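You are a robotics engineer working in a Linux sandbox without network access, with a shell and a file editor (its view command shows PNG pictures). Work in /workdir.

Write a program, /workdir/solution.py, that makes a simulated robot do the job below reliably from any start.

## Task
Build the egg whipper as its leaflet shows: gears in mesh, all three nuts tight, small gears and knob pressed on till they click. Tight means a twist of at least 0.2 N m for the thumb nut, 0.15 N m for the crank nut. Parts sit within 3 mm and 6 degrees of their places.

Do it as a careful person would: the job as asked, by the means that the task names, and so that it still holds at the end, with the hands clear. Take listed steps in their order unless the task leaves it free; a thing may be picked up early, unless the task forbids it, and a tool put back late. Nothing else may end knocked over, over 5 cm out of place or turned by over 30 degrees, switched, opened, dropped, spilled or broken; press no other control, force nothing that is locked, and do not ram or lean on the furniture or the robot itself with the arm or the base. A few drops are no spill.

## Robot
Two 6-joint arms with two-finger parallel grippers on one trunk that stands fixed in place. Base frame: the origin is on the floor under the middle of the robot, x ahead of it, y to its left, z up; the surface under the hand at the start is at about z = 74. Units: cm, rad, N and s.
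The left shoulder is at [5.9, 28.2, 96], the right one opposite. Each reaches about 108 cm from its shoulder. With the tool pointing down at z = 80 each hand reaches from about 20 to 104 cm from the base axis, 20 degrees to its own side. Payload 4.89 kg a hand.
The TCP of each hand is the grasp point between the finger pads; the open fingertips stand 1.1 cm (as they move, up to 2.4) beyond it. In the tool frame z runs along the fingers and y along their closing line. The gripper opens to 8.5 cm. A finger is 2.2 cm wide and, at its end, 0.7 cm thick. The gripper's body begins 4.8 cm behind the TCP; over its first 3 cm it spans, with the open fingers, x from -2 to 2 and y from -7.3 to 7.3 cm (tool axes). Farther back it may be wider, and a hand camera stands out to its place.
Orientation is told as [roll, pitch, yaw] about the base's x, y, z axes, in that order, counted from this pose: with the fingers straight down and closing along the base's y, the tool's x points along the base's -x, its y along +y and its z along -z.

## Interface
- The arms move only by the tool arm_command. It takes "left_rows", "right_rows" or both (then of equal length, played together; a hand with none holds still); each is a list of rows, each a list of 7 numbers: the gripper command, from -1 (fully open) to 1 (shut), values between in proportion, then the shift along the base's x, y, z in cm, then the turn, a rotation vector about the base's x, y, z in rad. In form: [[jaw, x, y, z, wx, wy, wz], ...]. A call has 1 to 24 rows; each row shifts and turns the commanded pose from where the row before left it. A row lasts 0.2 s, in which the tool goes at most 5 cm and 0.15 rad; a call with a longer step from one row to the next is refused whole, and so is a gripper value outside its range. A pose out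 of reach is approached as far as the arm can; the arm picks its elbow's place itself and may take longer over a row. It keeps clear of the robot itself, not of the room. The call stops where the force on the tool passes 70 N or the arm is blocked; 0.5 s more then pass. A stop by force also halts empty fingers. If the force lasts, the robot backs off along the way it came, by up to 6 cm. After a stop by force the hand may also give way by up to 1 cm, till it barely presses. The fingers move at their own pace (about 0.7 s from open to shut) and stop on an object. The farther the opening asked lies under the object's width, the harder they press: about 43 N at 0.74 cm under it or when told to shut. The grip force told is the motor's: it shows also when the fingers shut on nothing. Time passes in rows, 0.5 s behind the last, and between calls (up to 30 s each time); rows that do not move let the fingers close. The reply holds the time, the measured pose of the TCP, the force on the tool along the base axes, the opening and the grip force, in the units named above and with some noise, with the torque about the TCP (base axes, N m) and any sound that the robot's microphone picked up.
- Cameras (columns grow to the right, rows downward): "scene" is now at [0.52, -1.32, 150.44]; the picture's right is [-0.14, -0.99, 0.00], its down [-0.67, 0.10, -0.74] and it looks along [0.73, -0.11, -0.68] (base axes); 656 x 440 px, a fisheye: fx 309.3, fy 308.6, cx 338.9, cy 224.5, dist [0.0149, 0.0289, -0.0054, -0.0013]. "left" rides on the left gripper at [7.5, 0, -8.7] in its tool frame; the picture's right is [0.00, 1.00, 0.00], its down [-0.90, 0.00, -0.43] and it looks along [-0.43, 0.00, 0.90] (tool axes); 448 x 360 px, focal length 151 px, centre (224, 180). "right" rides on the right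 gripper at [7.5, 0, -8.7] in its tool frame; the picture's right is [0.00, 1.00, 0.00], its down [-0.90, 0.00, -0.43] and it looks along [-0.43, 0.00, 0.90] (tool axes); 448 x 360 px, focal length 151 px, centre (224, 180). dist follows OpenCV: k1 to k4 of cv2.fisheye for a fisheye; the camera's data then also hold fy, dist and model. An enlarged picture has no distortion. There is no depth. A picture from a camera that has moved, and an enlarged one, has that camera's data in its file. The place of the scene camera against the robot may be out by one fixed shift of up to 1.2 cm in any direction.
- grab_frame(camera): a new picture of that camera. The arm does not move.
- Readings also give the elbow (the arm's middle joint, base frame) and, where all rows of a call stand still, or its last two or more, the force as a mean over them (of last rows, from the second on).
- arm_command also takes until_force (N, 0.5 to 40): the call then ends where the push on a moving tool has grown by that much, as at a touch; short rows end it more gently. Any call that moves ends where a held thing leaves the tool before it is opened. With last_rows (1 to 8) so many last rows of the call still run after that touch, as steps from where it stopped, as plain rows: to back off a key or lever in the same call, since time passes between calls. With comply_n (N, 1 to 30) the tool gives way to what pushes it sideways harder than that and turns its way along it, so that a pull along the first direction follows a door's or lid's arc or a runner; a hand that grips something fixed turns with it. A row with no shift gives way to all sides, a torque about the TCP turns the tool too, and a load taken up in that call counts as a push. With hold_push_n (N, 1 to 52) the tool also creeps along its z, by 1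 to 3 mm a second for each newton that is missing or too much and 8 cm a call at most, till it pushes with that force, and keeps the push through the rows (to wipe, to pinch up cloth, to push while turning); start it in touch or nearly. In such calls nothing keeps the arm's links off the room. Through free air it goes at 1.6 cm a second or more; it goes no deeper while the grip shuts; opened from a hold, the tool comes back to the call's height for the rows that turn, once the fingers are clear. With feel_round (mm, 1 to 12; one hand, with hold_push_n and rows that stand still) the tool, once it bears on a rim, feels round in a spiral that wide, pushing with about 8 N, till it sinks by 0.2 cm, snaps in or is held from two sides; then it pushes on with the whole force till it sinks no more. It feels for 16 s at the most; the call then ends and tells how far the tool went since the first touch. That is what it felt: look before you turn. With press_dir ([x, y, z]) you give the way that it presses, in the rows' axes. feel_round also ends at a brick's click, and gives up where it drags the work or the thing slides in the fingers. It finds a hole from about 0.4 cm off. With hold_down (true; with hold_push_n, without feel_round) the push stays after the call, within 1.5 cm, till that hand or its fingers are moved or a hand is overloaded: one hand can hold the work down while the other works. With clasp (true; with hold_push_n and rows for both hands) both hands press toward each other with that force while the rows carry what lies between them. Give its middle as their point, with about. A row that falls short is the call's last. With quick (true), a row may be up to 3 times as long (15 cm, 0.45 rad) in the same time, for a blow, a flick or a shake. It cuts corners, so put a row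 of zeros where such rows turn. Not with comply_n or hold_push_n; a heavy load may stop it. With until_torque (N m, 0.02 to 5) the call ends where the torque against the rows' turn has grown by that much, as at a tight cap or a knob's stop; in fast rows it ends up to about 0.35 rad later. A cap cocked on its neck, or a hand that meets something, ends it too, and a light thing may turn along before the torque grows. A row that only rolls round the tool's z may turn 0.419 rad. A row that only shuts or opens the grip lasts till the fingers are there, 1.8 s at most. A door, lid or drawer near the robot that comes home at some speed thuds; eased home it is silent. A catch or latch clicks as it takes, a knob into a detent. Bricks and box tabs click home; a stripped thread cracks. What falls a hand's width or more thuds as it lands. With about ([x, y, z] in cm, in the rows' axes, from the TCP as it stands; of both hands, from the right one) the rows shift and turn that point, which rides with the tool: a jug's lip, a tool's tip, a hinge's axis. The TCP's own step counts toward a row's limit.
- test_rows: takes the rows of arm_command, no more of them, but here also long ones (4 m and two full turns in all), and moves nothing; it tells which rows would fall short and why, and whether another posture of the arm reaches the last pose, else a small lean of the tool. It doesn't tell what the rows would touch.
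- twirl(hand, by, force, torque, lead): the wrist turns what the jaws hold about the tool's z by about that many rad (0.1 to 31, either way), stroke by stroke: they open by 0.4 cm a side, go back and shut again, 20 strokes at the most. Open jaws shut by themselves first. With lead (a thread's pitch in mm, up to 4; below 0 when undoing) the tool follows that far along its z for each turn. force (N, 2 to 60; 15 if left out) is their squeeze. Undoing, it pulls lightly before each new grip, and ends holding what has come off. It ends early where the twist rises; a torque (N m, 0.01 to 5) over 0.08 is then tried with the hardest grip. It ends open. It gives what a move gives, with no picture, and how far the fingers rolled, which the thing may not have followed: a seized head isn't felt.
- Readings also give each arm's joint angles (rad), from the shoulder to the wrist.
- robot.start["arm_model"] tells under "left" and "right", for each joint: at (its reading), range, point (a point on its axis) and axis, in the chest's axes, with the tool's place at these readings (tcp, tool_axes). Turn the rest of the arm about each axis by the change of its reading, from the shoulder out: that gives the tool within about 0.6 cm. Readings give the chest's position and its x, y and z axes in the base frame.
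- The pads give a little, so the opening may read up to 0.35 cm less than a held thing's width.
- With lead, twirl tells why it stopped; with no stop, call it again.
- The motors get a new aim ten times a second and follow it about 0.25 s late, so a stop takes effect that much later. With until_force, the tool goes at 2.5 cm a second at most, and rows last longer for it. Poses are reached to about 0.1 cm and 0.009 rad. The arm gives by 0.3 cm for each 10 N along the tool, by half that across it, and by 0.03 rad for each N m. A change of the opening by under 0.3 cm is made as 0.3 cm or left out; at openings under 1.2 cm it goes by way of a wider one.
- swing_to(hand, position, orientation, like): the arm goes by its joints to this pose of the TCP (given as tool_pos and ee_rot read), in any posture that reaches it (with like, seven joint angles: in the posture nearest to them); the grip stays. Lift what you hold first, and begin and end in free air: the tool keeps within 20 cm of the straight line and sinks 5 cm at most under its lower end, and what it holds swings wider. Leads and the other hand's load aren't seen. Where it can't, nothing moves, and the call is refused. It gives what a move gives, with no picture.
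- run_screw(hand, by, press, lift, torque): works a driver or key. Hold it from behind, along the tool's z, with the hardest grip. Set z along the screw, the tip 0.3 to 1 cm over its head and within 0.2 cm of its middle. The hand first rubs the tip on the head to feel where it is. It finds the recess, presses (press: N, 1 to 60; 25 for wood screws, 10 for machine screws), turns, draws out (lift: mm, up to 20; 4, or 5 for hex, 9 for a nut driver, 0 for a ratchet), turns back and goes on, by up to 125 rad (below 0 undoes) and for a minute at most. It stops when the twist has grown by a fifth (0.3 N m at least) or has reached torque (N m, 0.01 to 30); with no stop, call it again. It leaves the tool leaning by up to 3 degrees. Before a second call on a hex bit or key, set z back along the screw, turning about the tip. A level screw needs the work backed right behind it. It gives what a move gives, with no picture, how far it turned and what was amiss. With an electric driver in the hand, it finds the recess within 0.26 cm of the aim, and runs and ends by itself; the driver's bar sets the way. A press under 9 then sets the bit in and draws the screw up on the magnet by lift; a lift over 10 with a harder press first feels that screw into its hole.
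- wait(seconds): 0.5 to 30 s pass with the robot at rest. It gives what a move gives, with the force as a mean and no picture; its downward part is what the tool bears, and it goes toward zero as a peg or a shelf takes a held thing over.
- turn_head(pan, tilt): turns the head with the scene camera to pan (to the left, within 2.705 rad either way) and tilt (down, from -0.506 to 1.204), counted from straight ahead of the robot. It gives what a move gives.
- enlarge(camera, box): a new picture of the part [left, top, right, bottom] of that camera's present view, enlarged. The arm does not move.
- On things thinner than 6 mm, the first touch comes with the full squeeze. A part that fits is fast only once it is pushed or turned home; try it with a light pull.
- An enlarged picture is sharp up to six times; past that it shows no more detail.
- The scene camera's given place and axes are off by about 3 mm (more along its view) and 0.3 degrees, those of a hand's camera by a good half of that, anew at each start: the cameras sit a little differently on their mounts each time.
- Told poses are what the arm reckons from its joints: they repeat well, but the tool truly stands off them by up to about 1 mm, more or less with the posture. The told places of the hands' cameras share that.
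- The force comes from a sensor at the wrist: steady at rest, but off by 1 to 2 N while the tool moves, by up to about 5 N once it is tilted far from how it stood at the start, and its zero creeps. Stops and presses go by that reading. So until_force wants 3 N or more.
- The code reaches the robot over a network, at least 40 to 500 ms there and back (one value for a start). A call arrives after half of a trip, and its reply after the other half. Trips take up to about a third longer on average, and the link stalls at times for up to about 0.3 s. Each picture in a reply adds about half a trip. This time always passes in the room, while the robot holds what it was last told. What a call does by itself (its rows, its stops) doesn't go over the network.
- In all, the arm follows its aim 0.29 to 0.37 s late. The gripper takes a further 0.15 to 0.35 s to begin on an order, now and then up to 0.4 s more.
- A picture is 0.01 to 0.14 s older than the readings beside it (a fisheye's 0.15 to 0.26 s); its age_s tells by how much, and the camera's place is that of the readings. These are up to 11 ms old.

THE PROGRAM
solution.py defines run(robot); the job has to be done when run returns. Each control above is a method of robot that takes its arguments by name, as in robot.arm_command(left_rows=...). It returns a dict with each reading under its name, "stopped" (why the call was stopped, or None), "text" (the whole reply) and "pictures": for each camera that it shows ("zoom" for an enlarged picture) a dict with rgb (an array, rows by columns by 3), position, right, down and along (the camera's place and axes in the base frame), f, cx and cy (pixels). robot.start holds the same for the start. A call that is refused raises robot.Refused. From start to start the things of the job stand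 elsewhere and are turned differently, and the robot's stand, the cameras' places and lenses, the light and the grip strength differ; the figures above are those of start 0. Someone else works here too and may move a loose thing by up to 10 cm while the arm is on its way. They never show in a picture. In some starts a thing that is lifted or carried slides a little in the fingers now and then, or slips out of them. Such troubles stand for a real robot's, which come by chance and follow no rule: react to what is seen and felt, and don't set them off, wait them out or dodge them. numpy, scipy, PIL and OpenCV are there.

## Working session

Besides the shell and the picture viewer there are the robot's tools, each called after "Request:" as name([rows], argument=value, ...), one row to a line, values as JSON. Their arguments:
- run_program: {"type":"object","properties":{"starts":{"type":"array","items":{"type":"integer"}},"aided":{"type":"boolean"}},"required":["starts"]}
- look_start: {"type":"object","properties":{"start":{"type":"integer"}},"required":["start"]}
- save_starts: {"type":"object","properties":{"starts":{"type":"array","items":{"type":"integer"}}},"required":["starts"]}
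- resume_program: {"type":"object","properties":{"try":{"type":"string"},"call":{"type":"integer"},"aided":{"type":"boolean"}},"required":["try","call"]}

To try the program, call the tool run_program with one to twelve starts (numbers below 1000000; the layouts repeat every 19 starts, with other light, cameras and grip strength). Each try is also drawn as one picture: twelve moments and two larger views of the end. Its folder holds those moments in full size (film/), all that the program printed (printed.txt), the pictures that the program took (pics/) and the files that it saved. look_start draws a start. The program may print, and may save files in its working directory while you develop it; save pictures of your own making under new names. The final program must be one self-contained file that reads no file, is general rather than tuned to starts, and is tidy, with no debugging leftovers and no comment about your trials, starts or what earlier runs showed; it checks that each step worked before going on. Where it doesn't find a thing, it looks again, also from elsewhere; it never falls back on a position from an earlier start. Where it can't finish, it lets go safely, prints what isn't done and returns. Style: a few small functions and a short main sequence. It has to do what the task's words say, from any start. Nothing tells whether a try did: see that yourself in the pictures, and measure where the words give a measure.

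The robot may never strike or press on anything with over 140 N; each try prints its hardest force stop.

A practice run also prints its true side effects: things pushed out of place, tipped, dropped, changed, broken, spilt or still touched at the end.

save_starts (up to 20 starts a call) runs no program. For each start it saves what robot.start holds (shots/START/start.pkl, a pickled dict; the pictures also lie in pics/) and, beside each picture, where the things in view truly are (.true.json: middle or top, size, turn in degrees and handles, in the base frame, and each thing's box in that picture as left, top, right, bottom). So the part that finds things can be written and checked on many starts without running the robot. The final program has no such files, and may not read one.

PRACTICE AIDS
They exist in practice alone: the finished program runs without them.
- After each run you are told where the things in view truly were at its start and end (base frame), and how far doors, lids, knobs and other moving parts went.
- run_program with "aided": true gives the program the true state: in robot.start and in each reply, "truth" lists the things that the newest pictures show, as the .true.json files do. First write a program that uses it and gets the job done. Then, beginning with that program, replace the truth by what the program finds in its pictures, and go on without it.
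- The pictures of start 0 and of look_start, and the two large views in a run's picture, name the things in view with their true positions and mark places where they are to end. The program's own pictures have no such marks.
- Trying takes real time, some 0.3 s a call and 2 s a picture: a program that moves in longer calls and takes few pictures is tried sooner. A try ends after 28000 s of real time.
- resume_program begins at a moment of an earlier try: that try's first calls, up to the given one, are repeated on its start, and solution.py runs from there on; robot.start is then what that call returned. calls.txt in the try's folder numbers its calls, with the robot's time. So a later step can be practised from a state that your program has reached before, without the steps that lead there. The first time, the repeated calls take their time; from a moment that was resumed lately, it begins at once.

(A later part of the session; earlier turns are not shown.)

```bash
cd /workdir; cat src/00_head.py src/10_geometry.py src/20_parts.py
```

```text
"""Build the egg whipper as its leaflet shows.

The parts are found in the head camera's picture. A hand camera then measures each part, first
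where it lies and again in the fingers, and measures the place where it is to go. Every seat,
click and twist is checked before the next step. Lengths are in cm, poses are 4 x 4 matrices.
"""
import itertools
import re
from contextlib import suppress
from dataclasses import dataclass, field, replace
from functools import cached_property

import cv2
import numpy as np
from numpy import array, pi
from numpy.linalg import inv, norm
from scipy.optimize import least_squares
from scipy.spatial.transform import Rotation

TABLE = 74.0
UP = array([0.0, 0.0, 1.0])


class Trouble(Exception):
    """A step did not work."""


class NoWay(Trouble):
    """An arm cannot get to where it is wanted."""
# ---------------------------------------------------------------- geometry

def unit(v):
    return v / (norm(v, axis=-1, keepdims=True) + 1e-9)


def wrap(angle, period=2 * pi):
    return (angle + period / 2) % period - period / 2


def pose(place=(0, 0, 0), turn=(0, 0, 0)):
    """One pose or many, from places and rotation vectors."""
    place, turn = np.broadcast_arrays(array(place, float), array(turn, float))
    out = np.zeros(place.shape[:-1] + (4, 4))
    out[..., :3, :3] = Rotation.from_rotvec(turn.reshape(-1, 3).copy()).as_matrix().reshape(place.shape + (3,))
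    out[..., :3, 3], out[..., 3, 3] = place, 1
    return out


def spin(yaw):
    return pose(turn=np.multiply.outer(yaw, UP))


def shift(x=0, y=0, z=0):
    return pose((x, y, z))


def combined(firsts, seconds):
    """Each of the first poses, followed by each of the second."""
    return (np.reshape(firsts, (-1, 1, 4, 4)) @ seconds).reshape(-1, 4, 4)


def turned(frame, vectors):
    return vectors @ np.swapaxes(frame[..., :3, :3], -1, -2)


def moved(frame, points):
    return turned(frame, points) + frame[..., None, :3, 3]


def turn_of(frame):
    return Rotation.from_matrix(frame[..., :3, :3]).as_rotvec()


def yaw_of(frame):
    return np.arctan2(frame[..., 1, 0] - frame[..., 0, 1], frame[..., 0, 0] + frame[..., 1, 1])


def nudged(frame, change):
    """The pose shifted by change[:3] and turned about its own origin by change[3:]."""
    out = pose(turn=change[..., 3:]) @ frame
    out[..., :3, 3] = frame[:3, 3] + change[..., :3]
    return out


def grid(*axes):
    return np.stack(np.meshgrid(*axes, indexing="ij"), -1).reshape(-1, len(axes))


def block(half_x, half_y, bottom, top, x=0.0, y=0.0, corner=0.0):
    """An upright box with rounded corners."""
    return [x, y, half_x, half_y, corner, bottom, top]


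def drum(radius, bottom, top, x=0.0, y=0.0):
    return block(radius, radius, bottom, top, x, y, radius)


def distance(points, blocks):
    """Signed distance from points to the nearest of the blocks."""
    x, y, half_x, half_y, corner, bottom, top = array(blocks, "f4").T
    points = points.astype("f4")
    dx = abs(points[..., :1] - x) - half_x + corner
    dy = abs(points[..., 1:2] - y) - half_y + corner
    flat = np.hypot(dx.clip(0), dy.clip(0)) + np.maximum(dx, dy).clip(max=0) - corner
    tall = np.maximum(bottom - points[..., 2:], points[..., 2:] - top)
    return (np.hypot(flat.clip(0), tall.clip(0)) + np.maximum(flat, tall).clip(max=0)).min(-1)


# An edge is a row: point (3), direction (3), the side from which it shows (3), and, for the
# outline of a round flank, how far it stands off the point as seen from the camera (1).

def ring(radius, z, x=0.0, y=0.0, side=0, count=36, lid=0):
    angle = np.arange(count) * 2 * pi / count
    out = np.c_[np.cos(angle), np.sin(angle), 0 * angle]
    return np.c_[radius * out + [x, y, z], np.cross(UP, out), side * out + lid * UP, 0 * angle]


def line(start, end, count, side=0):
    start, end = array(start, float), array(end, float)
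    along, share = unit(end - start), (np.arange(count)[:, None] + 0.5) / count
    return np.c_[start + share * (end - start), np.tile([*along, *(side * np.cross(along, UP)), 0], (count, 1))]


def flank(radius, bottom, top_radius, top, x=0.0, y=0.0, count=5):
    axis = line((x, y, bottom), (x, y, top), count)[:, :9]
    radii = np.linspace(radius, top_radius, 2 * count + 1)[1::2]
    return np.r_[np.c_[axis, radii], np.c_[axis, -radii]]


def lathed(*corners):
    """All the edges of a round body, from the radius and height of each corner of its outline."""
    flanks = [flank(*low, *high, count=int(2 + 2 * (high[1] - low[1])))
              for low, high in itertools.pairwise(corners) if high[1] > low[1]]
    return np.vstack(flanks + [ring(radius, z, count=int(20 + 10 * radius)) for radius, z in corners])


def frame_edges(half_x, half_y, z, x=0.0, y=0.0, corner=0.0, side=0, counts=(12, 8)):
    """The outline of a rounded rectangle."""
    rows = []
    for quarter in range(4):
        a, b = (half_y, half_x) if quarter % 2 else (half_x, half_y)
        piece = [line((corner - a, -b, z), (a - corner, -b, z), counts[quarter % 2], side)]
        if corner:
            piece.append(ring(corner, z, a - corner, b - corner, side, 16)[1:4])
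        rows.append(placed(shift(x, y) @ spin(quarter * pi / 2), np.vstack(piece)))
    return np.vstack(rows)


def teeth(count, root, tip, z, lid=0):
    tooth = np.r_[line((root, -0.2, z), (tip - 0.3, -0.19, z), 2), line((root, 0.2, z), (tip - 0.3, 0.19, z), 2),
                  line((tip, -0.1, z), (tip, 0.1, z), 1)]
    tooth[:, 8] = lid
    return np.vstack(placed(spin(np.arange(count) * 2 * pi / count), tooth))


def placed(frame, edges):
    stand_off = np.broadcast_to(edges[:, 9:], frame.shape[:-2] + (len(edges), 1))
    return np.concatenate([moved(frame, edges[:, :3]), turned(frame, edges[:, 3:6]),
                           turned(frame, edges[:, 6:9]), stand_off], -1)
# ---------------------------------------------------------------- the parts

ACROSS, EITHER_SIDE = (0, pi), (0.45, -0.45)
STEEP = (0, -0.3, 0.3, -0.55, 0.55, -0.68, 0.68, -0.85, 0.85, -1.07, 1.07)


@dataclass
class Grip:
    """How the fingers take a thing, in its own frame."""
    point: tuple                 # the middle between the pads
    width: float
    below: float                 # how far the fingertips reach below that point
    yaws: tuple = tuple(np.arange(24) * pi / 12)
    pitches: tuple = (0, -0.2, 0.2, -0.35, 0.35, -0.5, 0.5)
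    lean: float = 0.0            # the slope of the faces that the pads lie on
    asides: tuple = (0.45,)      # how far off the pads' middle line the point may lie, toward their lower edge
    short: float = 0.0           # how far short of its seat it is when the fingertips meet the host
    loose: bool = False          # whether the fingers just pinch it, at any turn and whatever its width there


@dataclass(eq=False)
class Kind:
    """What a sort of thing looks like, in its own frame: z up, the origin in its underside."""
    name: str
    blocks: list                 # its solid body
    edges: list
    spots: dict                  # colour name: points that show this colour
    period: float = 0.0          # the range of turns about z that look different; 0 if round
    rests: list = field(default_factory=lambda: [shift()])
    lean: float = 0.0            # how far it may lean where it lies
    step: float = 0.0            # how finely the table is searched for it; by its size if 0
    grip: Grip = None
    pinch: Grip = None           # for tight places, where its grip does not serve
    midway: np.ndarray = None    # how it is put down on the way from lying head down to standing
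    sharpness: float = 0.0       # the least that its edges have in a close view

    def __post_init__(self):
        self.edges = np.vstack(self.edges)
        self.spots = {colour: np.vstack(rows)[:, :3] for colour, rows in self.spots.items()}
        self.height = max(b[6] for b in self.blocks)
        self.radius = max(np.hypot(abs(b[0]) + b[2] - b[4], abs(b[1]) + b[3] - b[4]) + b[4] for b in self.blocks)
        self.step = self.step or np.clip(self.radius / 10, 0.3, 2.0)
        self.middle = next(iter(self.spots.values())).mean(0)
        self.span = norm(self.edges[:, :3] - self.middle, axis=1).max()


POSTS = [(-8.2, 0.0), (8.2, 0.0)]
BEATER_HOLES = [(-2.1, -2.0), (2.1, -2.0)]
SHAFT, FUNNEL_HOLE, CRANK_PIN = (-3.55, 3.41), (3.5, 3.0), (5.55, 0.0)

BASE = Kind(
    "base",
    [block(10.5, 7.2, 0, 1.6, corner=3), *(drum(0.8, 1.6, 9.2, *at) for at in POSTS),
     *(drum(0.4, 9.2, 14.4, *at) for at in POSTS)],
    [frame_edges(10.52, 7.22, 1.32, corner=3), ring(6.06, 2.28), ring(5.79, 2.28),
     frame_edges(3, 0.6, 1.38, y=-7.82, counts=(8, 2))[:10],
     *(rows for at in POSTS for rows in (
         ring(0.3, 14.4, *at, count=20), ring(0.4, 14.3, *at, count=20), ring(0.8, 9.2, *at, count=16),
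         flank(0.4, 9.6, 0.4, 12.8, *at), flank(0.8, 3, 0.8, 9, *at)))],
    {"red": [frame_edges(9.7, 6.5, 1.6, corner=3, counts=(3, 1))[::2], ring(3, 1.6, count=4)],
     "orange": [line((-3, -8.0, 1.38), (3, -8.0, 1.38), 4)]}, 2 * pi)
BOWL = Kind(
    "bowl", [drum(5.5, 0, 0.2), *(drum(0.7, 0, 7.5, *at) for at in ring(5.7, 0, count=20)[:, :2])],
    [ring(6.31, 7.66, count=60), ring(6.17, 7.66, count=60), ring(5.43, 0.35, count=30)],
    {"glass": [ring(3.5, 0.3, count=8), ring(6.18, 7.55, count=12)]},
    grip=Grip((0, 6.0, 6.6), 0.3, 1.0, pitches=(0,), lean=-0.09))
DECK = Kind(
    "deck",
    [block(9.7, 6.6, 0, 0.5, corner=3), block(3, 0.27, 0.5, 2.5, y=-6.13), drum(0.45, 0.5, 2.1, *SHAFT)],
    [frame_edges(9.7, 6.6, 0.5, corner=3), ring(0.85, 0.5, *FUNNEL_HOLE, count=20),
     frame_edges(3, 0.27, 2.5, y=-6.13, counts=(6, 1)), *(ring(0.455, 0.5, *at, count=16) for at in POSTS),
     *(ring(1.54, 0.5, *at, count=24) for at in BEATER_HOLES)],
    {"white": [frame_edges(8.9, 5.2, 0.5, corner=2, counts=(3, 2))[::2], ring(0.8, 0.5, y=2, count=2)],
     "orange": [line((-3, -6.13, 2.3), (3, -6.13, 2.3), 3)]}, 2 * pi,
    [shift(z=0.7)], lean=0.1, grip=Grip((0, -6.13, 1.7), 0.54, 0.9, ACROSS, (0,)))
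BRIDGE = Kind(
    "bridge", [block(9.7, 2.87, 0, 0.8, y=1.865, corner=1.2)],
    [frame_edges(9.7, 2.87, 0.8, y=1.865, corner=1.2, counts=(16, 5)), ring(0.925, 0.8, *SHAFT, count=24),
     ring(0.85, 0.8, *FUNNEL_HOLE, count=24), *(ring(0.5, 0.8, *at, count=20) for at in POSTS)],
    {"slate": [frame_edges(9.0, 2.2, 0.8, y=1.865, counts=(5, 1))]}, 2 * pi, [shift(z=1.0)], lean=0.05,
    grip=Grip((0, 1.865, 0.5), 5.74, 1.0, ACROSS, (0,)))
BEATER = Kind(
    "beater", [drum(1.2, 0, 5.9), drum(1.48, 5.9, 6.5), drum(1.78, 6.5, 7.3), drum(0.39, 7.3, 8.5)],
    [ring(1.78, 7.3, count=48), ring(1.78, 6.5, side=1), ring(0.29, 8.55, count=12),
     flank(0.39, 7.4, 0.39, 8.3, count=3)],
    {"ivory": [ring(1.2, 7.3, count=8)]}, rests=[shift(), shift(z=0.8)],
    grip=Grip((0, 0, 7.0), 3.56, 1.3, short=0.75))
SMALL_GEAR = Kind(
    "small gear", [drum(2.3, 0, 0.5), drum(1.62, 0, 1.0), drum(0.87, 1.0, 1.6)],
    [ring(0.87, 1.6), ring(0.42, 1.6, count=24), teeth(12, 1.75, 2.38, 0.6)],
    {"blue": [ring(1.3, 1.0, count=8)]}, pi / 6, grip=Grip((0, 0, 1.4), 1.74, 0.3, pitches=(0, -0.2, 0.2, -0.3, 0.3)))
LARGE_GEAR = Kind(
    "large gear", [drum(3.7, 0, 0.8), drum(3.03, 0, 1.6), drum(1.1, 1.6, 2.2), drum(0.8, 2.2, 7.0),
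                   drum(0.5, 7.0, 7.9), drum(0.3, 7.9, 9.07)],
    [ring(3.02, 1.7, count=40), ring(0.7, 7.04, count=20), flank(0.8, 2.5, 0.8, 6.8, count=8),
     ring(0.2, 9.08, count=24), ring(0.3, 8.98, side=-1, lid=0.2, count=24), flank(0.3, 8.1, 0.3, 8.9, count=3),
     teeth(20, 3.15, 3.78, 1.0, lid=1)],
    {"orange": [ring(2.2, 1.6, count=10)]}, pi / 10, grip=Grip((0, 0, 5.8), 1.6, 1.2))
SQUARE_END = np.vstack([frame_edges(0.45, 0.45, z, side=side, counts=(6, 6)) for z, side in ((7.04, 1), (7.8, 0))])
SLEEVE = Kind(
    "sleeve", [drum(0.88, 0, 2.7)],
    [ring(0.88, 2.7), ring(0.45, 2.7, count=24), flank(0.9, 0.2, 0.9, 2.5), ring(0.88, 0, side=1, count=20)],
    {"grey": [ring(0.66, 2.7, count=4), line((0, 0, 0.2), (0, 0, 1.6), 3)]}, grip=Grip((0, 0, 2.1), 1.8, 0.8))
THUMB_NUT = Kind(
    "thumb nut", [drum(1.37, 0.45, 1.5), drum(0.9, 0, 0.45)],
    [ring(1.36, 1.5), ring(0.42, 1.5, count=24), ring(1.37, 0.48, side=1, count=24)],
    {"brass": [ring(0.9, 1.5, count=6)], "dark": [ring(0.1, 1.4, count=2)]}, grip=Grip((0, 0, 1.0), 2.76, 0.6))
CRANK = Kind(
    "crank", [block(3.72, 0.98, 0, 1.0, x=2.72), drum(0.4, 1.0, 2.45, *CRANK_PIN)],
    [frame_edges(3.72, 0.98, 1.0, x=2.72, counts=(12, 5)), frame_edges(0.49, 0.49, 1.0, counts=(5, 5)),
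     ring(0.27, 2.45, *CRANK_PIN, count=16), flank(0.4, 1.1, 0.4, 2.3, *CRANK_PIN, count=3)],
    {"silver": [line((0.8, 0, 1), (5, 0, 1), 5)]}, 2 * pi, grip=Grip((2.4, 0, 0.7), 1.96, 0.5, ACROSS))
CRANK_NUT = Kind(
    "crank nut", [drum(1.21, 0.44, 1.16), drum(0.8, 0, 1.56)],
    [ring(1.21, 1.16, side=-1), ring(1.22, 0.44, side=1), flank(1.22, 0.5, 1.22, 1.1, count=2),
     ring(0.8, 1.56, count=16)],
    {"black": [ring(0.7, 1.2, count=6)]}, grip=Grip((0, 0, 0.85), 2.44, 0.6))
KNOB = Kind(
    "knob", [drum(1.14, 0, 3.0), drum(0.7, 3.0, 3.25)],
    [flank(1.15, 0.1, 1.15, 1.45), flank(1.16, 1.6, 1.3, 2.36, count=4), flank(1.3, 2.4, 1.15, 2.98, count=4),
     flank(1.1, 3.03, 0.62, 3.28, count=3), ring(1.15, 0, side=1, count=28), ring(1.15, 0, lid=-1, count=20),
     ring(1.15, 1.55, side=1, count=16), ring(1.3, 2.38, side=-1, lid=0.2, count=24), ring(1.14, 3.0, side=1, count=16),
     ring(1.14, 3.0, lid=1, count=12), ring(0.42, 0, lid=-1, count=12)],
    {"brown": [line((0, 0, 0.2), (0, 0, 3.2), 5)]}, rests=[pose((-1.7, 0, 1.15), (0, pi / 2 - 0.06, 0)), shift()],
    step=0.4, grip=Grip((0, 0, 2.3), 2.6, 1.9, pitches=STEEP))
FUNNEL = Kind(
    "funnel", [drum(0.7, 0, 4.4), drum(1.6, 4.9, 5.5), drum(2.68, 5.6, 6.68)],
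    [ring(2.7, 6.68, count=48), ring(2.43, 6.68, count=48), ring(2.66, 5.6, side=1), flank(0.7, 0.1, 0.7, 3.0)],
    {"green": [ring(1.7, 6.3, count=8)]}, rests=[shift(), shift(z=2.8)], grip=Grip((0, 0, 6.2), 5.4, 1.1))
STRAINER = Kind(
    "strainer", [drum(2.69, 0.9, 1.83), drum(2.2, 0, 0.9)],
    [ring(2.71, 1.83, count=48), ring(2.43, 1.83, count=48), ring(2.68, 0.89, side=1)],
    {"yellow": [ring(2.57, 1.8, count=8), ring(0.6, 1.0, count=3)]}, grip=Grip((0, 0, 1.5), 5.4, 1.25, short=0.65))

LEAFLET = Kind(
    "leaflet", [block(7.9 - 0.6 * step, 21, 0, 2.2 * step + 1.3, x=7.7 + 0.6 * step) for step in range(12)],
    [line((0, -21, 0.2), (0, 21, 0.2), 16), line((14.5, -21, 26.5), (14.5, 21, 26.5), 16),
     *(line((0, y, 0.2), (14.5, y, 26.5), 12) for y in (-21, 21))],
    {"paper": [*(line((1, y, 2), (14, y, 25.6), 4) for y in (-19.5, 0, 19.5)), line((0.5, -20, 1), (0.5, 20, 1), 6)],
     "wood": [line((-1.2, -20, 0), (-1.2, 20, 0), 8)]}, pi / 3)
RACK = Kind(
    "rack", [block(10.0, 2.5, 6.3, 7.3), *(block(0.6, 2.2, 0, 6.3, x) for x in (-9, 9)),
             *(block(0.8, 4.1, 0, 0.9, x) for x in (-9, 9))],
    [frame_edges(9.7, 2.5, 7.3, counts=(8, 4)),
     *(ring(radius, 7.3, x, count=10) for radius, x in ((1.68, -6), (1.68, 0), (1.02, 6))),
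     *(frame_edges(0.8, 4.1, 0.6, x, counts=(1, 3)) for x in (-9, 9)),
     *(line((x, y, 1), (x, y, 4.5), 3) for x in (-9.35, -8.6, 8.6, 9.35) for y in (-2.2, 2.2))],
    {"shade": [grid((-9, 9), (-1.5, 0, 1.5), (1.5, 3))], "wood": [frame_edges(9.2, 2.1, 7.3, counts=(3, 1))]},
    pi / 3, [spin(-pi / 2), spin(pi / 2)], step=0.6)
STAND = Kind(       # in the frame of the bridge, which lies on it
    "stand", [*(block(0.6, 11.85, 0, 1.4, x, -6.25) for x in (-6, 6)),
              *(block(5.4, 0.6, 0, 0.7, y=y) for y in (-16.1, 3.6))],
    [*(frame_edges(0.6, 11.85, 1.4, x, -6.25, counts=(2, 20)) for x in (-6, 6)),
     line((-5, -16.7, 0.7), (5, -16.7, 0.7), 12)],
    {"wood": [grid((-6, 6), (-16, 4), [1.4])]})
EGGS = list(itertools.product((-5.9, 0, 5.9), (-2.93, 2.93)))
EGG_TRAY = Kind(
    "egg tray", [block(9.6, 6.4, 0, 2.6), block(8.2, 5.2, 2.6, 7.0, corner=2.2)],
    [rows for at in EGGS for rows in (flank(1.8, 3.4, 2.2, 4.4, *at, count=2), flank(2.2, 4.4, 1.8, 5.8, *at, count=2),
                                      ring(2.0, 5.3, *at, side=-1, count=10))],
    {"paper": [ring(1.2, 5.0, *at, count=3) for at in EGGS]}, pi)

WOOD = (0.32, -0.44)             # the hue of the table in a warm light
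TINT_NOISE = array([0.15, 0.06, 0.06], "f4")
# Lowest and highest brightness, red over green and blue over green: logarithms, taken against the table.
COLOURS = {
    "red": [(-0.7, 0.2, 0.1), (0.1, 0.8, 0.3)], "orange": [(-0.6, 0.12, -0.55), (0.15, 0.5, 0.03)],
    "yellow": [(-0.9, -0.2, -1.1), (0.4, 0.15, -0.25)], "green": [(-1.2, -0.75, -0.35), (-0.3, -0.42, -0.05)],
    "blue": [(-0.9, -0.7, 0.48), (0.0, -0.33, 0.8)], "brown": [(-0.9, 0.04, -0.3), (-0.15, 0.22, -0.04)],
    "white": [(0.2, -0.25, 0.18), (0.7, -0.14, 0.3)], "silver": [(-0.2, -0.25, 0.2), (0.7, -0.13, 0.34)],
    "grey": [(-0.7, -0.25, 0.19), (0.2, -0.12, 0.32)], "slate": [(-0.85, -0.24, 0.2), (-0.3, -0.13, 0.33)],
    "black": [(-1.7, -0.24, 0.2), (-0.5, -0.13, 0.33)], "glass": [(-0.1, -0.22, 0.1), (0.5, -0.08, 0.28)],
    "ivory": [(-0.3, -0.25, 0.16), (0.7, -0.12, 0.3)],
    "rust": [(-0.8, 0.25, -0.9), (0.15, 0.55, -0.1)], "bare": [(-0.15, -0.04, -0.05), (0.2, 0.04, 0.06)],
    "brass": [(-0.9, -0.22, -1.1), (0.6, 0.15, 0.15)], "dark": [(-3.0, -0.4, -1.2), (-0.6, 0.5, 0.4)],
    "shade": [(-1.0, 0.12, -0.33), (-0.35, 0.25, -0.13)],
    "paper": [(-0.6, -0.22, 0.15), (0.5, -0.08, 0.3)], "wood": [(-0.8, -0.05, -0.1), (0.3, 0.1, 0.08)]}
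# The head's camera sees the knob's shaded flank, which stands out better from the table's grain.
FROM_AFAR = COLOURS | {"brown": [(-0.9, 0.09, -0.3), (-0.28, 0.22, -0.09)]}

PLATES, WOODEN = [BRIDGE, DECK, BASE], [RACK, STAND]


def resting(edges, point, turn):
    """The pose in which a body with these edges lies on the table, turned so and with the point over the origin."""
    frame = turn @ pose(-array(point))
    return shift(z=-moved(frame, edges[:, :3])[:, 2].min()) @ frame


def tumbled(kind, edges, radius, z, *tilts, midway=None, **details):
    """A round kind as it looks from all sides, also resting at these tilts, and gripped where it has this radius."""
    def leaning(tilt):
        return resting(np.vstack(edges), (0, 0, z), pose(turn=(0, tilt, 0)))

    details.setdefault("spots", {next(iter(kind.spots)): ring(0.6 * radius, z, count=8)})
    grip = Grip((0, 0, z), 2 * radius, 1.3, tuple(np.arange(12) * pi / 6), STEEP, asides=EITHER_SIDE)
    return replace(kind, edges=edges, rests=kind.rests + [leaning(tilt) for tilt in tilts], grip=grip,
                   midway=leaning(midway or tilts[0]), sharpness=0.27, **details)


def pinched(kind):
    """The kind with a grip that only serves to take it out of a tight place."""
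    grip = kind.pinch or Grip(kind.grip.point, min(kind.grip.width + 2.4, 7.0), 0.6, pitches=STEEP, asides=EITHER_SIDE)
    return replace(kind, grip=replace(grip, loose=True))


def tumbled_crank():
    """The crank as it looks from all sides; it is turned over by its ends."""
    edges = np.r_[CRANK.edges, placed(shift(z=-1), CRANK.edges[CRANK.edges[:, 2] == 1])]
    turns = [*pose(turn=(0, pi / 2, 0)) @ spin([pi / 2, -pi / 2]), pose(turn=(0, pi + 0.226, 0))]
    rests = [resting(edges, (2.72, 0, 0.5), turn) for turn in turns]
    return replace(CRANK, edges=edges, spots={"silver": line((0.8, 0, 0.5), (5, 0, 0.5), 5)},
                   rests=CRANK.rests + rests, midway=rests[0],
                   grip=Grip((2.72, 0, 0.5), 7.44, 1.3, (pi / 2, -pi / 2), STEEP, asides=EITHER_SIDE))


WHISK = [(0.45, 0.05), (1.05, 0.65), (1.27, 1.75), (0.95, 2.9), (0.24, 3.9), (0.22, 5.2)]
# What a part is looked for as, once it has been dropped.
TUMBLED = {kind.name: kind for kind in (
    replace(DECK, lean=0.2), replace(BRIDGE, lean=0.2), tumbled_crank(),
    replace(KNOB, rests=[*KNOB.rests, pose(KNOB.height * UP, (0, pi, 0))], midway=KNOB.rests[0]),
    tumbled(BEATER, [lathed((1.25, 5.3), (1.48, 5.85), (1.48, 6.5), (1.78, 6.5), (1.78, 7.3), (0.39, 7.3), (0.39, 8.4)),
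                     *(flank(*low, *high, count=8) for low, high in itertools.pairwise(WHISK))], 1.78, 6.9, 1.483,
            spots={"ivory": np.r_[ring(1.1, 6.9, count=4), ring(0.9, 5.8, count=4), line((0, 0, 4), (0, 0, 8.2), 4)],
                   "wood": grid([0], (-1.1, 1.1), (4.0, 4.6))},
            blocks=[drum(0.2, 0, 5.3), drum(0.9, 0.7, 2.8), drum(1.25, 5.3, 5.9), *BEATER.blocks[1:]]),
    tumbled(SMALL_GEAR, [lathed((0.45, 0), (1.62, 0), (1.62, 1.0), (0.87, 1.0), (0.87, 1.6), (0.42, 1.6)),
                         teeth(12, 1.75, 2.38, 0.25)], 2.36, 0.25, 1.25, pi),
    tumbled(LARGE_GEAR, [LARGE_GEAR.edges, lathed((0.52, 0), (1.7, 0), (1.7, 0.8)), lathed((1.1, 1.7), (1.1, 2.3))],
            0.8, 5.9, 2.02, midway=0.42, spots={"rust": ring(2.2, 1.2, count=10)},
            pinch=Grip((0, 2.9, 1.2), 2.0, 0.9, pitches=(0, -0.3, 0.3), lean=-pi / 2),
            blocks=[drum(1.7, 0, 0.8), drum(3.6, 0.8, 1.0), drum(3.03, 0.8, 1.6), *LARGE_GEAR.blocks[2:]]),
    tumbled(SLEEVE, [lathed((0.45, 0), (0.88, 0), (0.88, 2.7), (0.45, 2.7)), flank(0.9, 0, 0.9, 2.7, count=24)],
            0.9, 1.35, pi / 2),
    tumbled(THUMB_NUT, [lathed((0.5, 0), (0.78, 0), (0.78, 0.45), (1.35, 0.45), (1.36, 1.5), (0.42, 1.5))],
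            1.38, 0.9, pi / 2, pi),
    tumbled(CRANK_NUT, [lathed((0.38, 0), (0.7, 0), (0.7, 0.44), (1.21, 0.44), (1.21, 1.16), (0.8, 1.56))],
            1.22, 0.8, pi / 2, pi),
    tumbled(FUNNEL, [lathed((0.45, 0.1), (0.7, 0.5), (0.72, 4.25), (2.68, 5.55), (2.7, 6.68), (2.43, 6.68))],
            2.7, 6.15, pi / 2, 1.2, pi),
    tumbled(STRAINER, [lathed((1.5, 0), (2.38, 0.89), (2.68, 0.89), (2.71, 1.83), (2.43, 1.83))],
            2.7, 1.3, pi / 2, pi))}

SEARCH_ORDER = [RACK, BEATER, BEATER, BASE, DECK, BRIDGE, LARGE_GEAR, SMALL_GEAR, SMALL_GEAR, FUNNEL, BOWL,
                LEAFLET, EGG_TRAY, STRAINER, CRANK, THUMB_NUT, THUMB_NUT, SLEEVE, SLEEVE, CRANK_NUT, KNOB]
UPRIGHT = {kind.name: kind for kind in SEARCH_ORDER}
LEAST_SCORE = {LARGE_GEAR: 0.2, BEATER: 0.65, CRANK: 0.5, THUMB_NUT: 0.6, SLEEVE: 0.5, CRANK_NUT: 0.55}
```

```bash
cd /workdir; cat src/30_vision.py
```

```text
# ---------------------------------------------------------------- vision

class View:
    """A pinhole picture with its camera; for a hand's camera also the tool's pose and the camera's true seat."""

    def __init__(self, picture, tool=shift(), mount=shift(), gripper=()):
        self.rgb = cv2.GaussianBlur(picture["rgb"].astype("f4"), (0, 0), 0.8)
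        self.tool, self.gripper = tool, [(gripper, tool)] if gripper else []
        correction = tool @ mount @ inv(tool)
        self.eye = moved(correction, array([picture["position"]]))[0].astype("f4")
        self.axes = unit(turned(correction, array([picture["right"], picture["down"], picture["along"]]))).astype("f4")
        self.focal, self.centre = float(picture["f"]), array([picture["cx"], picture["cy"]], "f4") - 0.5
        self.open = np.ones(self.rgb.shape[:2], "f4")
        self.cache = {}

    def project(self, points):
        seen = (points - self.eye) @ self.axes.T
        return self.centre + self.focal * seen[..., :2] / seen[..., 2:].clip(0.5)

    def shows(self, pixels):
        return (pixels > 3).all(-1) & (pixels < array(self.rgb.shape[1::-1]) - 4).all(-1)

    def scale(self, point):
        """Pixels to the centimetre at this point."""
        return self.focal / max((point - self.eye) @ self.axes[2], 1.0)

    def outline(self, edges):
        """Where edges lie in the picture, their normals there, and whether they face the camera."""
        back = unit(self.eye - edges[..., :3])
        aside = np.cross(edges[..., 3:6], back)
        points = edges[..., :3] + edges[..., 9:] * unit(aside)
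        pixels = self.project(points)
        along = unit(self.project(points + 0.02 * edges[..., 3:6]) - pixels)
        faces = ((edges[..., 6:9] * back).sum(-1) >= 0) & (norm(aside, axis=-1) > 0.2)
        return pixels, along[..., ::-1] * array([-1, 1], "f4"), faces & self.shows(pixels)

    @cached_property
    def tints(self):
        return against_table(self)

    def likeness(self, colour):
        """How like this colour each pixel is, from 0 to 1."""
        if colour not in self.cache:
            limits = (COLOURS if self.gripper else FROM_AFAR)[colour]
            channels = zip(np.moveaxis(self.tints, 2, 0), *limits, TINT_NOISE)
            off = sum(((values - values.clip(low, high)) / noise) ** 2 for values, low, high, noise in channels)
            self.cache[colour] = np.exp(-0.5 * off) * self.open
        return self.cache[colour]

    def thumbnail(self):
        return cv2.resize(self.tints, (580, 390), interpolation=cv2.INTER_AREA)

    def changed_since(self, before):
        """Where the picture differs from an earlier thumbnail of the same view, with a wide margin."""
        change = cv2.GaussianBlur(self.thumbnail() - before, (0, 0), 1)
        mask = cv2.dilate((norm(change / TINT_NOISE, axis=2) > 2.5).astype("f4"), np.ones((24, 24)))
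        return cv2.resize(mask, self.open.shape[::-1])

    def limit(self, mask):
        """Look only where the mask is 1."""
        self.open[:] = mask
        self.cache = {key: value for key, value in self.cache.items() if key not in COLOURS}

    def cover(self, blocks, frame):
        """Rule out the part of the picture where a known body shows."""
        for x, y, half_x, half_y, corner, bottom, top in blocks:
            rims = [frame_edges(half_x + 0.4, half_y + 0.4, z, x, y, corner + 0.4)[:, :3] for z in (bottom, top)]
            hull = cv2.convexHull(self.project(moved(frame, np.vstack(rims))).clip(-9999, 9999).astype("i4"))
            self.limit(cv2.fillConvexPoly(self.open, hull, 0))

    def grain(self, blur):
        """How strong an edge is at each pixel, and its direction as a doubled angle."""
        blur = 2.0 ** round(np.log2(max(blur, 1)))
        if "grain" not in self.cache:
            grain, strength = np.zeros(self.open.shape + (2,), "f4"), (0.3 * self.rgb.mean(2) + 12) ** 2
            for channel in np.moveaxis(self.rgb, 2, 0):
                dx, dy = cv2.Sobel(channel, -1, 1, 0), cv2.Sobel(channel, -1, 0, 1)
                grain[..., 0] += dx * dx - dy * dy
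                grain[..., 1] += 2 * dx * dy
                strength += dx * dx + dy * dy
            self.cache["grain"] = grain / strength[..., None]
        if blur not in self.cache:
            self.cache[blur] = cv2.GaussianBlur(self.cache["grain"], (0, 0), blur) * float(np.hypot(1, blur / 2))
        return self.cache[blur]


def sample(image, pixels):
    flat = pixels.reshape(-1, 2).astype("f4")
    padded = np.r_[flat, np.zeros((-len(flat) % 1024, 2), "f4")].reshape(-1, 1024, 2)
    values = cv2.remap(image, padded, None, cv2.INTER_LINEAR)
    return values.reshape(-1, *image.shape[2:])[:len(flat)].reshape(pixels.shape[:-1] + image.shape[2:])


def mosaic(pictures, focal=1200.0):
    """One evenly exposed picture from overlapping enlargements of the same view."""
    corners = array([(array([[0, 0], p["rgb"].shape[1::-1]]) - [p["cx"], p["cy"]]) * focal / p["f"] for p in pictures])
    low = corners.min((0, 1))
    size = (corners.max((0, 1)) - low).astype(int)
    canvas = np.zeros((size[1], size[0], 3), "f4")
    for picture, corner in zip(pictures, corners):
        zoom = focal / picture["f"]
        left, top = corner[0] - low + (zoom - 1) / 2
        solid = np.dstack([picture["rgb"] + 1.0, np.ones(picture["rgb"].shape[:2])]).astype("f4")
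        layer = cv2.warpAffine(solid, array([[zoom, 0, left], [0, zoom, top]]), tuple(size))
        new, old = layer[..., 3] > 0.999, canvas[..., 0] > 0
        gain = np.median(canvas[new & old] / layer[new & old, :3], 0) if (new & old).any() else 1
        canvas[new & ~old] = gain * layer[new & ~old, :3]
    return dict(pictures[0], rgb=canvas, f=focal, cx=-low[0], cy=-low[1])


def tint(rgb):
    light = np.log(rgb + 8)
    return np.stack([light.mean(-1), light[..., 0] - light[..., 1], light[..., 2] - light[..., 1]], -1)


def against_table(view):
    """Each pixel's tint less that of the bare table around it."""
    tints = tint(view.rgb)
    small = cv2.resize(tints, None, fx=1 / 8, fy=1 / 8, interpolation=cv2.INTER_AREA)
    hues = thinned(small.reshape(-1, 3), 500)[:, 1:]
    votes = (norm(hues[:, None] - hues, axis=2) < 0.06).sum(1) * np.exp(-norm(hues - WOOD, axis=1) / 0.12)
    table = np.median(small[norm(small[..., 1:] - hues[votes.argmax()], axis=2) < 0.11], 0)
    bare = ((abs(small - table) < (0.7, 0.1, 0.12)).all(2) * 1.0)[..., None]
    blur = 0.4 * view.focal / (view.eye[2] - TABLE)
    near = cv2.GaussianBlur(np.dstack([bare * small, bare]), (0, 0), blur)
    ground = (near[..., :3] + 0.01 * table) / (near[..., 3:] + 0.01)
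    return tints - cv2.resize(ground.astype("f4"), tints.shape[1::-1])


def colour_score(view, kind, frame, places):
    """How well the picture's colours bear out the pose when it is shifted by each of the places."""
    def shown(colour, points):
        return sample(view.likeness(colour), view.project((points + places[..., None, :]).astype("f4")))

    (colour, spots), *others = kind.spots.items()
    around = moved(frame, kind.middle[None]) + ring(kind.span + 2.0, 0, count=8)[:, :3]
    score = shown(colour, moved(frame, spots)).mean(-1)
    if colour not in ("wood", "brass"):
        score = score * (1.3 - shown(colour, around).mean(-1)).clip(max=1)
    if colour == "brown":
        score = score * (0.5 + 0.5 * shown("bare", around * [1, 1, 0] + TABLE * UP).mean(-1))
    for colour, spots in others:
        score = score * (0.5 + 0.5 * shown(colour, moved(frame, spots)).mean(-1))
    return score


def agreement(grain, normal):
    return grain[..., 0] * (normal[..., 0] ** 2 - normal[..., 1] ** 2) + grain[..., 1] * 2 * normal.prod(-1)


def edge_score(view, edges, poses, step):
    """How well the picture's edges bear out each of the poses, if these lie about a step apart."""
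    if len(poses) > 2000:
        return np.concatenate([edge_score(view, edges, some, step) for some in np.array_split(poses, 2)])
    pixels, normal, shown = view.outline(placed(poses.astype("f4"), edges.astype("f4")))
    agree = agreement(sample(view.grain(0.5 * step * view.scale(poses[0, :3, 3])), pixels), normal)
    return (agree * shown * sample(view.open, pixels)).sum(-1) / np.maximum(shown.sum(-1), 0.5 * len(edges))


def thinned(rows, count):
    return rows[np.unique(np.linspace(0, len(rows) - 1, count).astype(int))]


def climb(rate, spread, size, draws=120, finest=0.06):
    """The best-rated small change of a pose, with its rating; spread says how far to look in each of six ways."""
    dice, change = np.random.default_rng(0), np.zeros(6)
    while True:
        step = max(spread[:3].max(), 0.6 * size * spread[3:].max()) / 2
        changes = change + np.r_[np.zeros((1, 6)), dice.uniform(-1, 1, (draws, 6)) * spread]
        rates = rate(changes, step)
        change, spread = changes[rates.argmax()], 0.6 * spread
        if step < finest:
            return rates.max(), change


def table_extent(view):
    """The lowest and highest x and y of the wooden top that the arms can work on."""
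    xs, ys = np.arange(27, 130, 0.5), np.arange(-58, 70, 0.5)
    wood = sample(view.likeness("wood"), view.project(grid(xs, ys, [TABLE]))).reshape(len(xs), -1) > 0.5
    far = xs[np.argmax((wood[:, ys < 44].mean(1) < 0.2) & (xs > 98) | (xs == xs[-1]))]
    return array([[xs[0], ys[0]], [far, ys[wood[xs < far].mean(0) > 0.65].max()]])


def distinct(rated, count, apart):
    """The best of the rated poses, leaving out those that nearly repeat a better one."""
    rates, poses = array([rate for rate, _ in rated]), array([frame for _, frame in rated])
    kept = []
    while len(kept) < count and (rates > 0).any():
        best = rates.argmax()
        kept.append(rated[best])
        rates[(norm(poses[:, :3, 3] - poses[best, :3, 3], axis=1) < apart)
              & (norm(poses[:, :3, :3] - poses[best, :3, :3], axis=(1, 2)) < 1.0)] = 0
    return kept


def candidates(view, kind, area, count=6, rests=None):
    """Where on the table things of this kind seem to lie: (score, pose), the likeliest first."""
    step, size = kind.step, kind.span
    places = grid(*(np.arange(low, high, step) for low, high in area.T), [TABLE])
    places = places[view.shows(view.project(places + kind.middle * UP))]
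    seeds = []
    for rest in rests or kind.rests:
        period = kind.period if abs(rest[2, 2]) > 0.7 else 2 * pi
        yaws = np.arange(-period / 2, period / 2, 1.5 * step / size) if period else [0.0]
        for frame in spin(yaws) @ rest:
            colours = colour_score(view, kind, frame, places)
            best = np.argsort(-colours)[:max(2500, 40000 // len(yaws))]
            best = best[colours[best] > 0.3]
            if len(best):
                poses = pose(places[best]) @ frame
                rates = colours[best] * (0.15 + edge_score(view, thinned(kind.edges, 48), poses, step))
                seeds += [(rates[i], poses[i]) for i in np.argsort(-rates)[:400]]
    edges = thinned(kind.edges, 100)

    def improved(frame, spread, *effort):
        def rate(changes, step):
            poses = nudged(frame, changes)
            return colour_score(view, kind, poses, np.zeros(3)) * (0.15 + edge_score(view, edges, poses, step))

        score, change = climb(rate, spread, size, *effort)
        return score, nudged(frame, change)

    spread = array([step, step, 8 * kind.lean, kind.lean, kind.lean, step / size])
    seeds = [improved(frame, spread, 24, step / 4) for _, frame in distinct(seeds, 6 * count, 2.5 * step)]
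    return distinct([improved(frame, spread / 2) for _, frame in distinct(seeds, count, 2.5 * step)], count, 2.5 * step)


def in_sight(eyes, points, bodies):
    """Whether the points can be seen from the eyes past the bodies, which are (blocks, pose) pairs."""
    back = eyes[..., None, :] - points
    starts, free = points + 0.25 * unit(back), np.ones(back.shape[:-1], bool)
    for blocks, frame in bodies:
        start, way = moved(inv(frame), starts), turned(inv(frame), 0.9 * back) + 1e-9
        for one in blocks:
            enter, leave = np.sort((array(one[5:]) - start[..., 2:]) / way[..., 2:]).clip(0, 1).T
            nearest = (((one[:2] - start[..., :2]) * way[..., :2]).sum(-1) / (way[..., :2] ** 2).sum(-1)).T
            shares = [enter + part * (leave - enter) for part in (0.15, 0.5, 0.85)] + [nearest.clip(enter, leave)]
            inside = distance(start + array([share.T for share in shares])[..., None] * way, [one]).min(0)
            free &= inside > -0.02
    return free


def nearest_edges(view, pixels, normal, window):
    """For each pixel, how far along its normal the likeliest edge lies, and that edge's strength."""
    offsets = np.arange(-2 * window - 1.5, 2 * window + 1.6, 0.5)
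    across = pixels[:, None] + offsets[:, None] * normal[:, None]
    profile = sum(sample(view.rgb, across + k * normal[:, None, ::-1] * [1, -1]) for k in (-1.2, 0, 1.2)) / 3
    slope, offsets = norm(profile[:, 2:] - profile[:, :-2], axis=2), offsets[2:-2]
    before, peak, after = slope[:, :-2], slope[:, 1:-1], slope[:, 2:]
    merit = ((peak >= before) & (peak > after) & (peak > 2.5)) * np.sqrt(peak) * np.exp(-0.5 * (offsets / window) ** 2)
    best = np.arange(len(pixels)), merit.argmax(1)
    between = 0.25 * (before - after)[best] / np.minimum(before - 2 * peak + after, -1e-6)[best]
    return offsets[best[1]] + between.clip(-0.5, 0.5), peak[best] * (merit[best] > 0)


def fit(views, edges, where, x, spread, window=0.08):
    """Fit the numbers x so that edges[i] at the pose where(x, views[i]) lie on the edges in that view."""
    spread = np.maximum(spread, 1e-5)
    for shrink in (1, 0.7, 0.5, 0.4, 0.3, 0.3):
        slopes, gaps, weights, widths = [], [], [], []
        for view, rows in zip(views, edges):
            frames = array([where(x + change, view) for change in np.r_[[0 * x], 1e-3 * np.eye(len(x))]])
            pixels, normal, shown = view.outline(placed(frames, rows))
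            pixels, normal = pixels[:, shown[0]], normal[0, shown[0]]
            if len(normal):
                width = max(1.5, shrink * window * view.scale(moved(frames[0], rows[shown[0], :3]).mean(0)))
                gap, strength = nearest_edges(view, pixels[0], normal, width)
                slopes += list(((pixels[1:] - pixels[0]) * normal).sum(-1).T / 1e-3)
                gaps, widths = [*gaps, *gap], widths + [width] * len(gap)
                weights += list((strength / 12).clip(max=1))
        if len(gaps) < 12:
            break
        slopes, gaps, weights, widths, step = array(slopes), array(gaps), array(weights), array(widths), 0 * x
        for _ in range(6):
            trust = 0.3 * weights / (1 + ((gaps - slopes @ step) / (0.5 * widths)) ** 2) ** 2 * 1.5 / widths
            step = np.linalg.solve(slopes.T @ (slopes * trust[:, None]) + np.diag(spread ** -2),
                                   slopes.T @ (trust * gaps) - x / spread ** 2)
        x = x + step
    return x


def borne_out(view, edges, frame):
    """The share of the edges that the picture shows where the pose puts them; they have to run in all directions."""
    pixels, normal, shown = view.outline(placed(frame, edges))
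    if not shown.any():
        return 0.0
    width = max(1.5, 0.06 * view.scale(moved(frame, edges[shown, :3]).mean(0)))
    pixels, normal = pixels[shown], normal[shown]
    gap, strength = nearest_edges(view, pixels, normal, width)
    runs_along = agreement(sample(view.grain(1), pixels + gap[:, None] * normal), normal) > 0.03
    found = (abs(gap) < width) & (strength > 0) & runs_along
    facing = (normal @ ring(1, 0, count=12)[:6, :2].T) ** 4
    return min(found.sum() / max(shown.sum(), 12), 0.25 + ((found @ facing + 0.5) / (facing.sum(0) + 0.5)).min())


def visible(view, edges, frame, bodies):
    """Those of a thing's edges that neither the bodies nor the gripper hide in this view."""
    rows = placed(frame, edges)
    points = rows[:, :3] + 1.1 * rows[:, 9:] * unit(np.cross(rows[:, 3:6], view.eye - rows[:, :3]))
    return edges[in_sight(view.eye, points, bodies + view.gripper)]


def refine(views, kind, frame, spread, bodies, search=None, axes=shift(), above=-1.0):
    """A thing's exact pose, and how well the least favourable view bears it out.

    The given pose is trusted to the spread, which counts along and about the axes. The thing's
    edges above the given height are looked for as far off as the search.
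    """
    def at(x):
        return nudged(frame, turned(axes, x.reshape(-1, 3)).reshape(x.shape))

    def seen(there):
        edges = kind.edges[kind.edges[:, 2] > above]
        return [visible(view, edges, there, bodies + [(kind.blocks, there)]) for view in views]

    def rate(xs, step):
        return sum(edge_score(view, thinned(some, 150), at(xs), step) for view, some in zip(views, rows) if len(some))

    rows, spread = seen(frame), array(spread, float)
    if not any(len(some) for some in rows):
        return frame, 0.0
    _, x = climb(rate, spread if search is None else array(search, float), kind.span, 200, 0.03)
    rows = seen(at(x))
    x = fit(views, rows, lambda x, view: at(x), x, spread)
    return at(x), min(borne_out(view, some, at(x)) for view, some in zip(views, rows))
```

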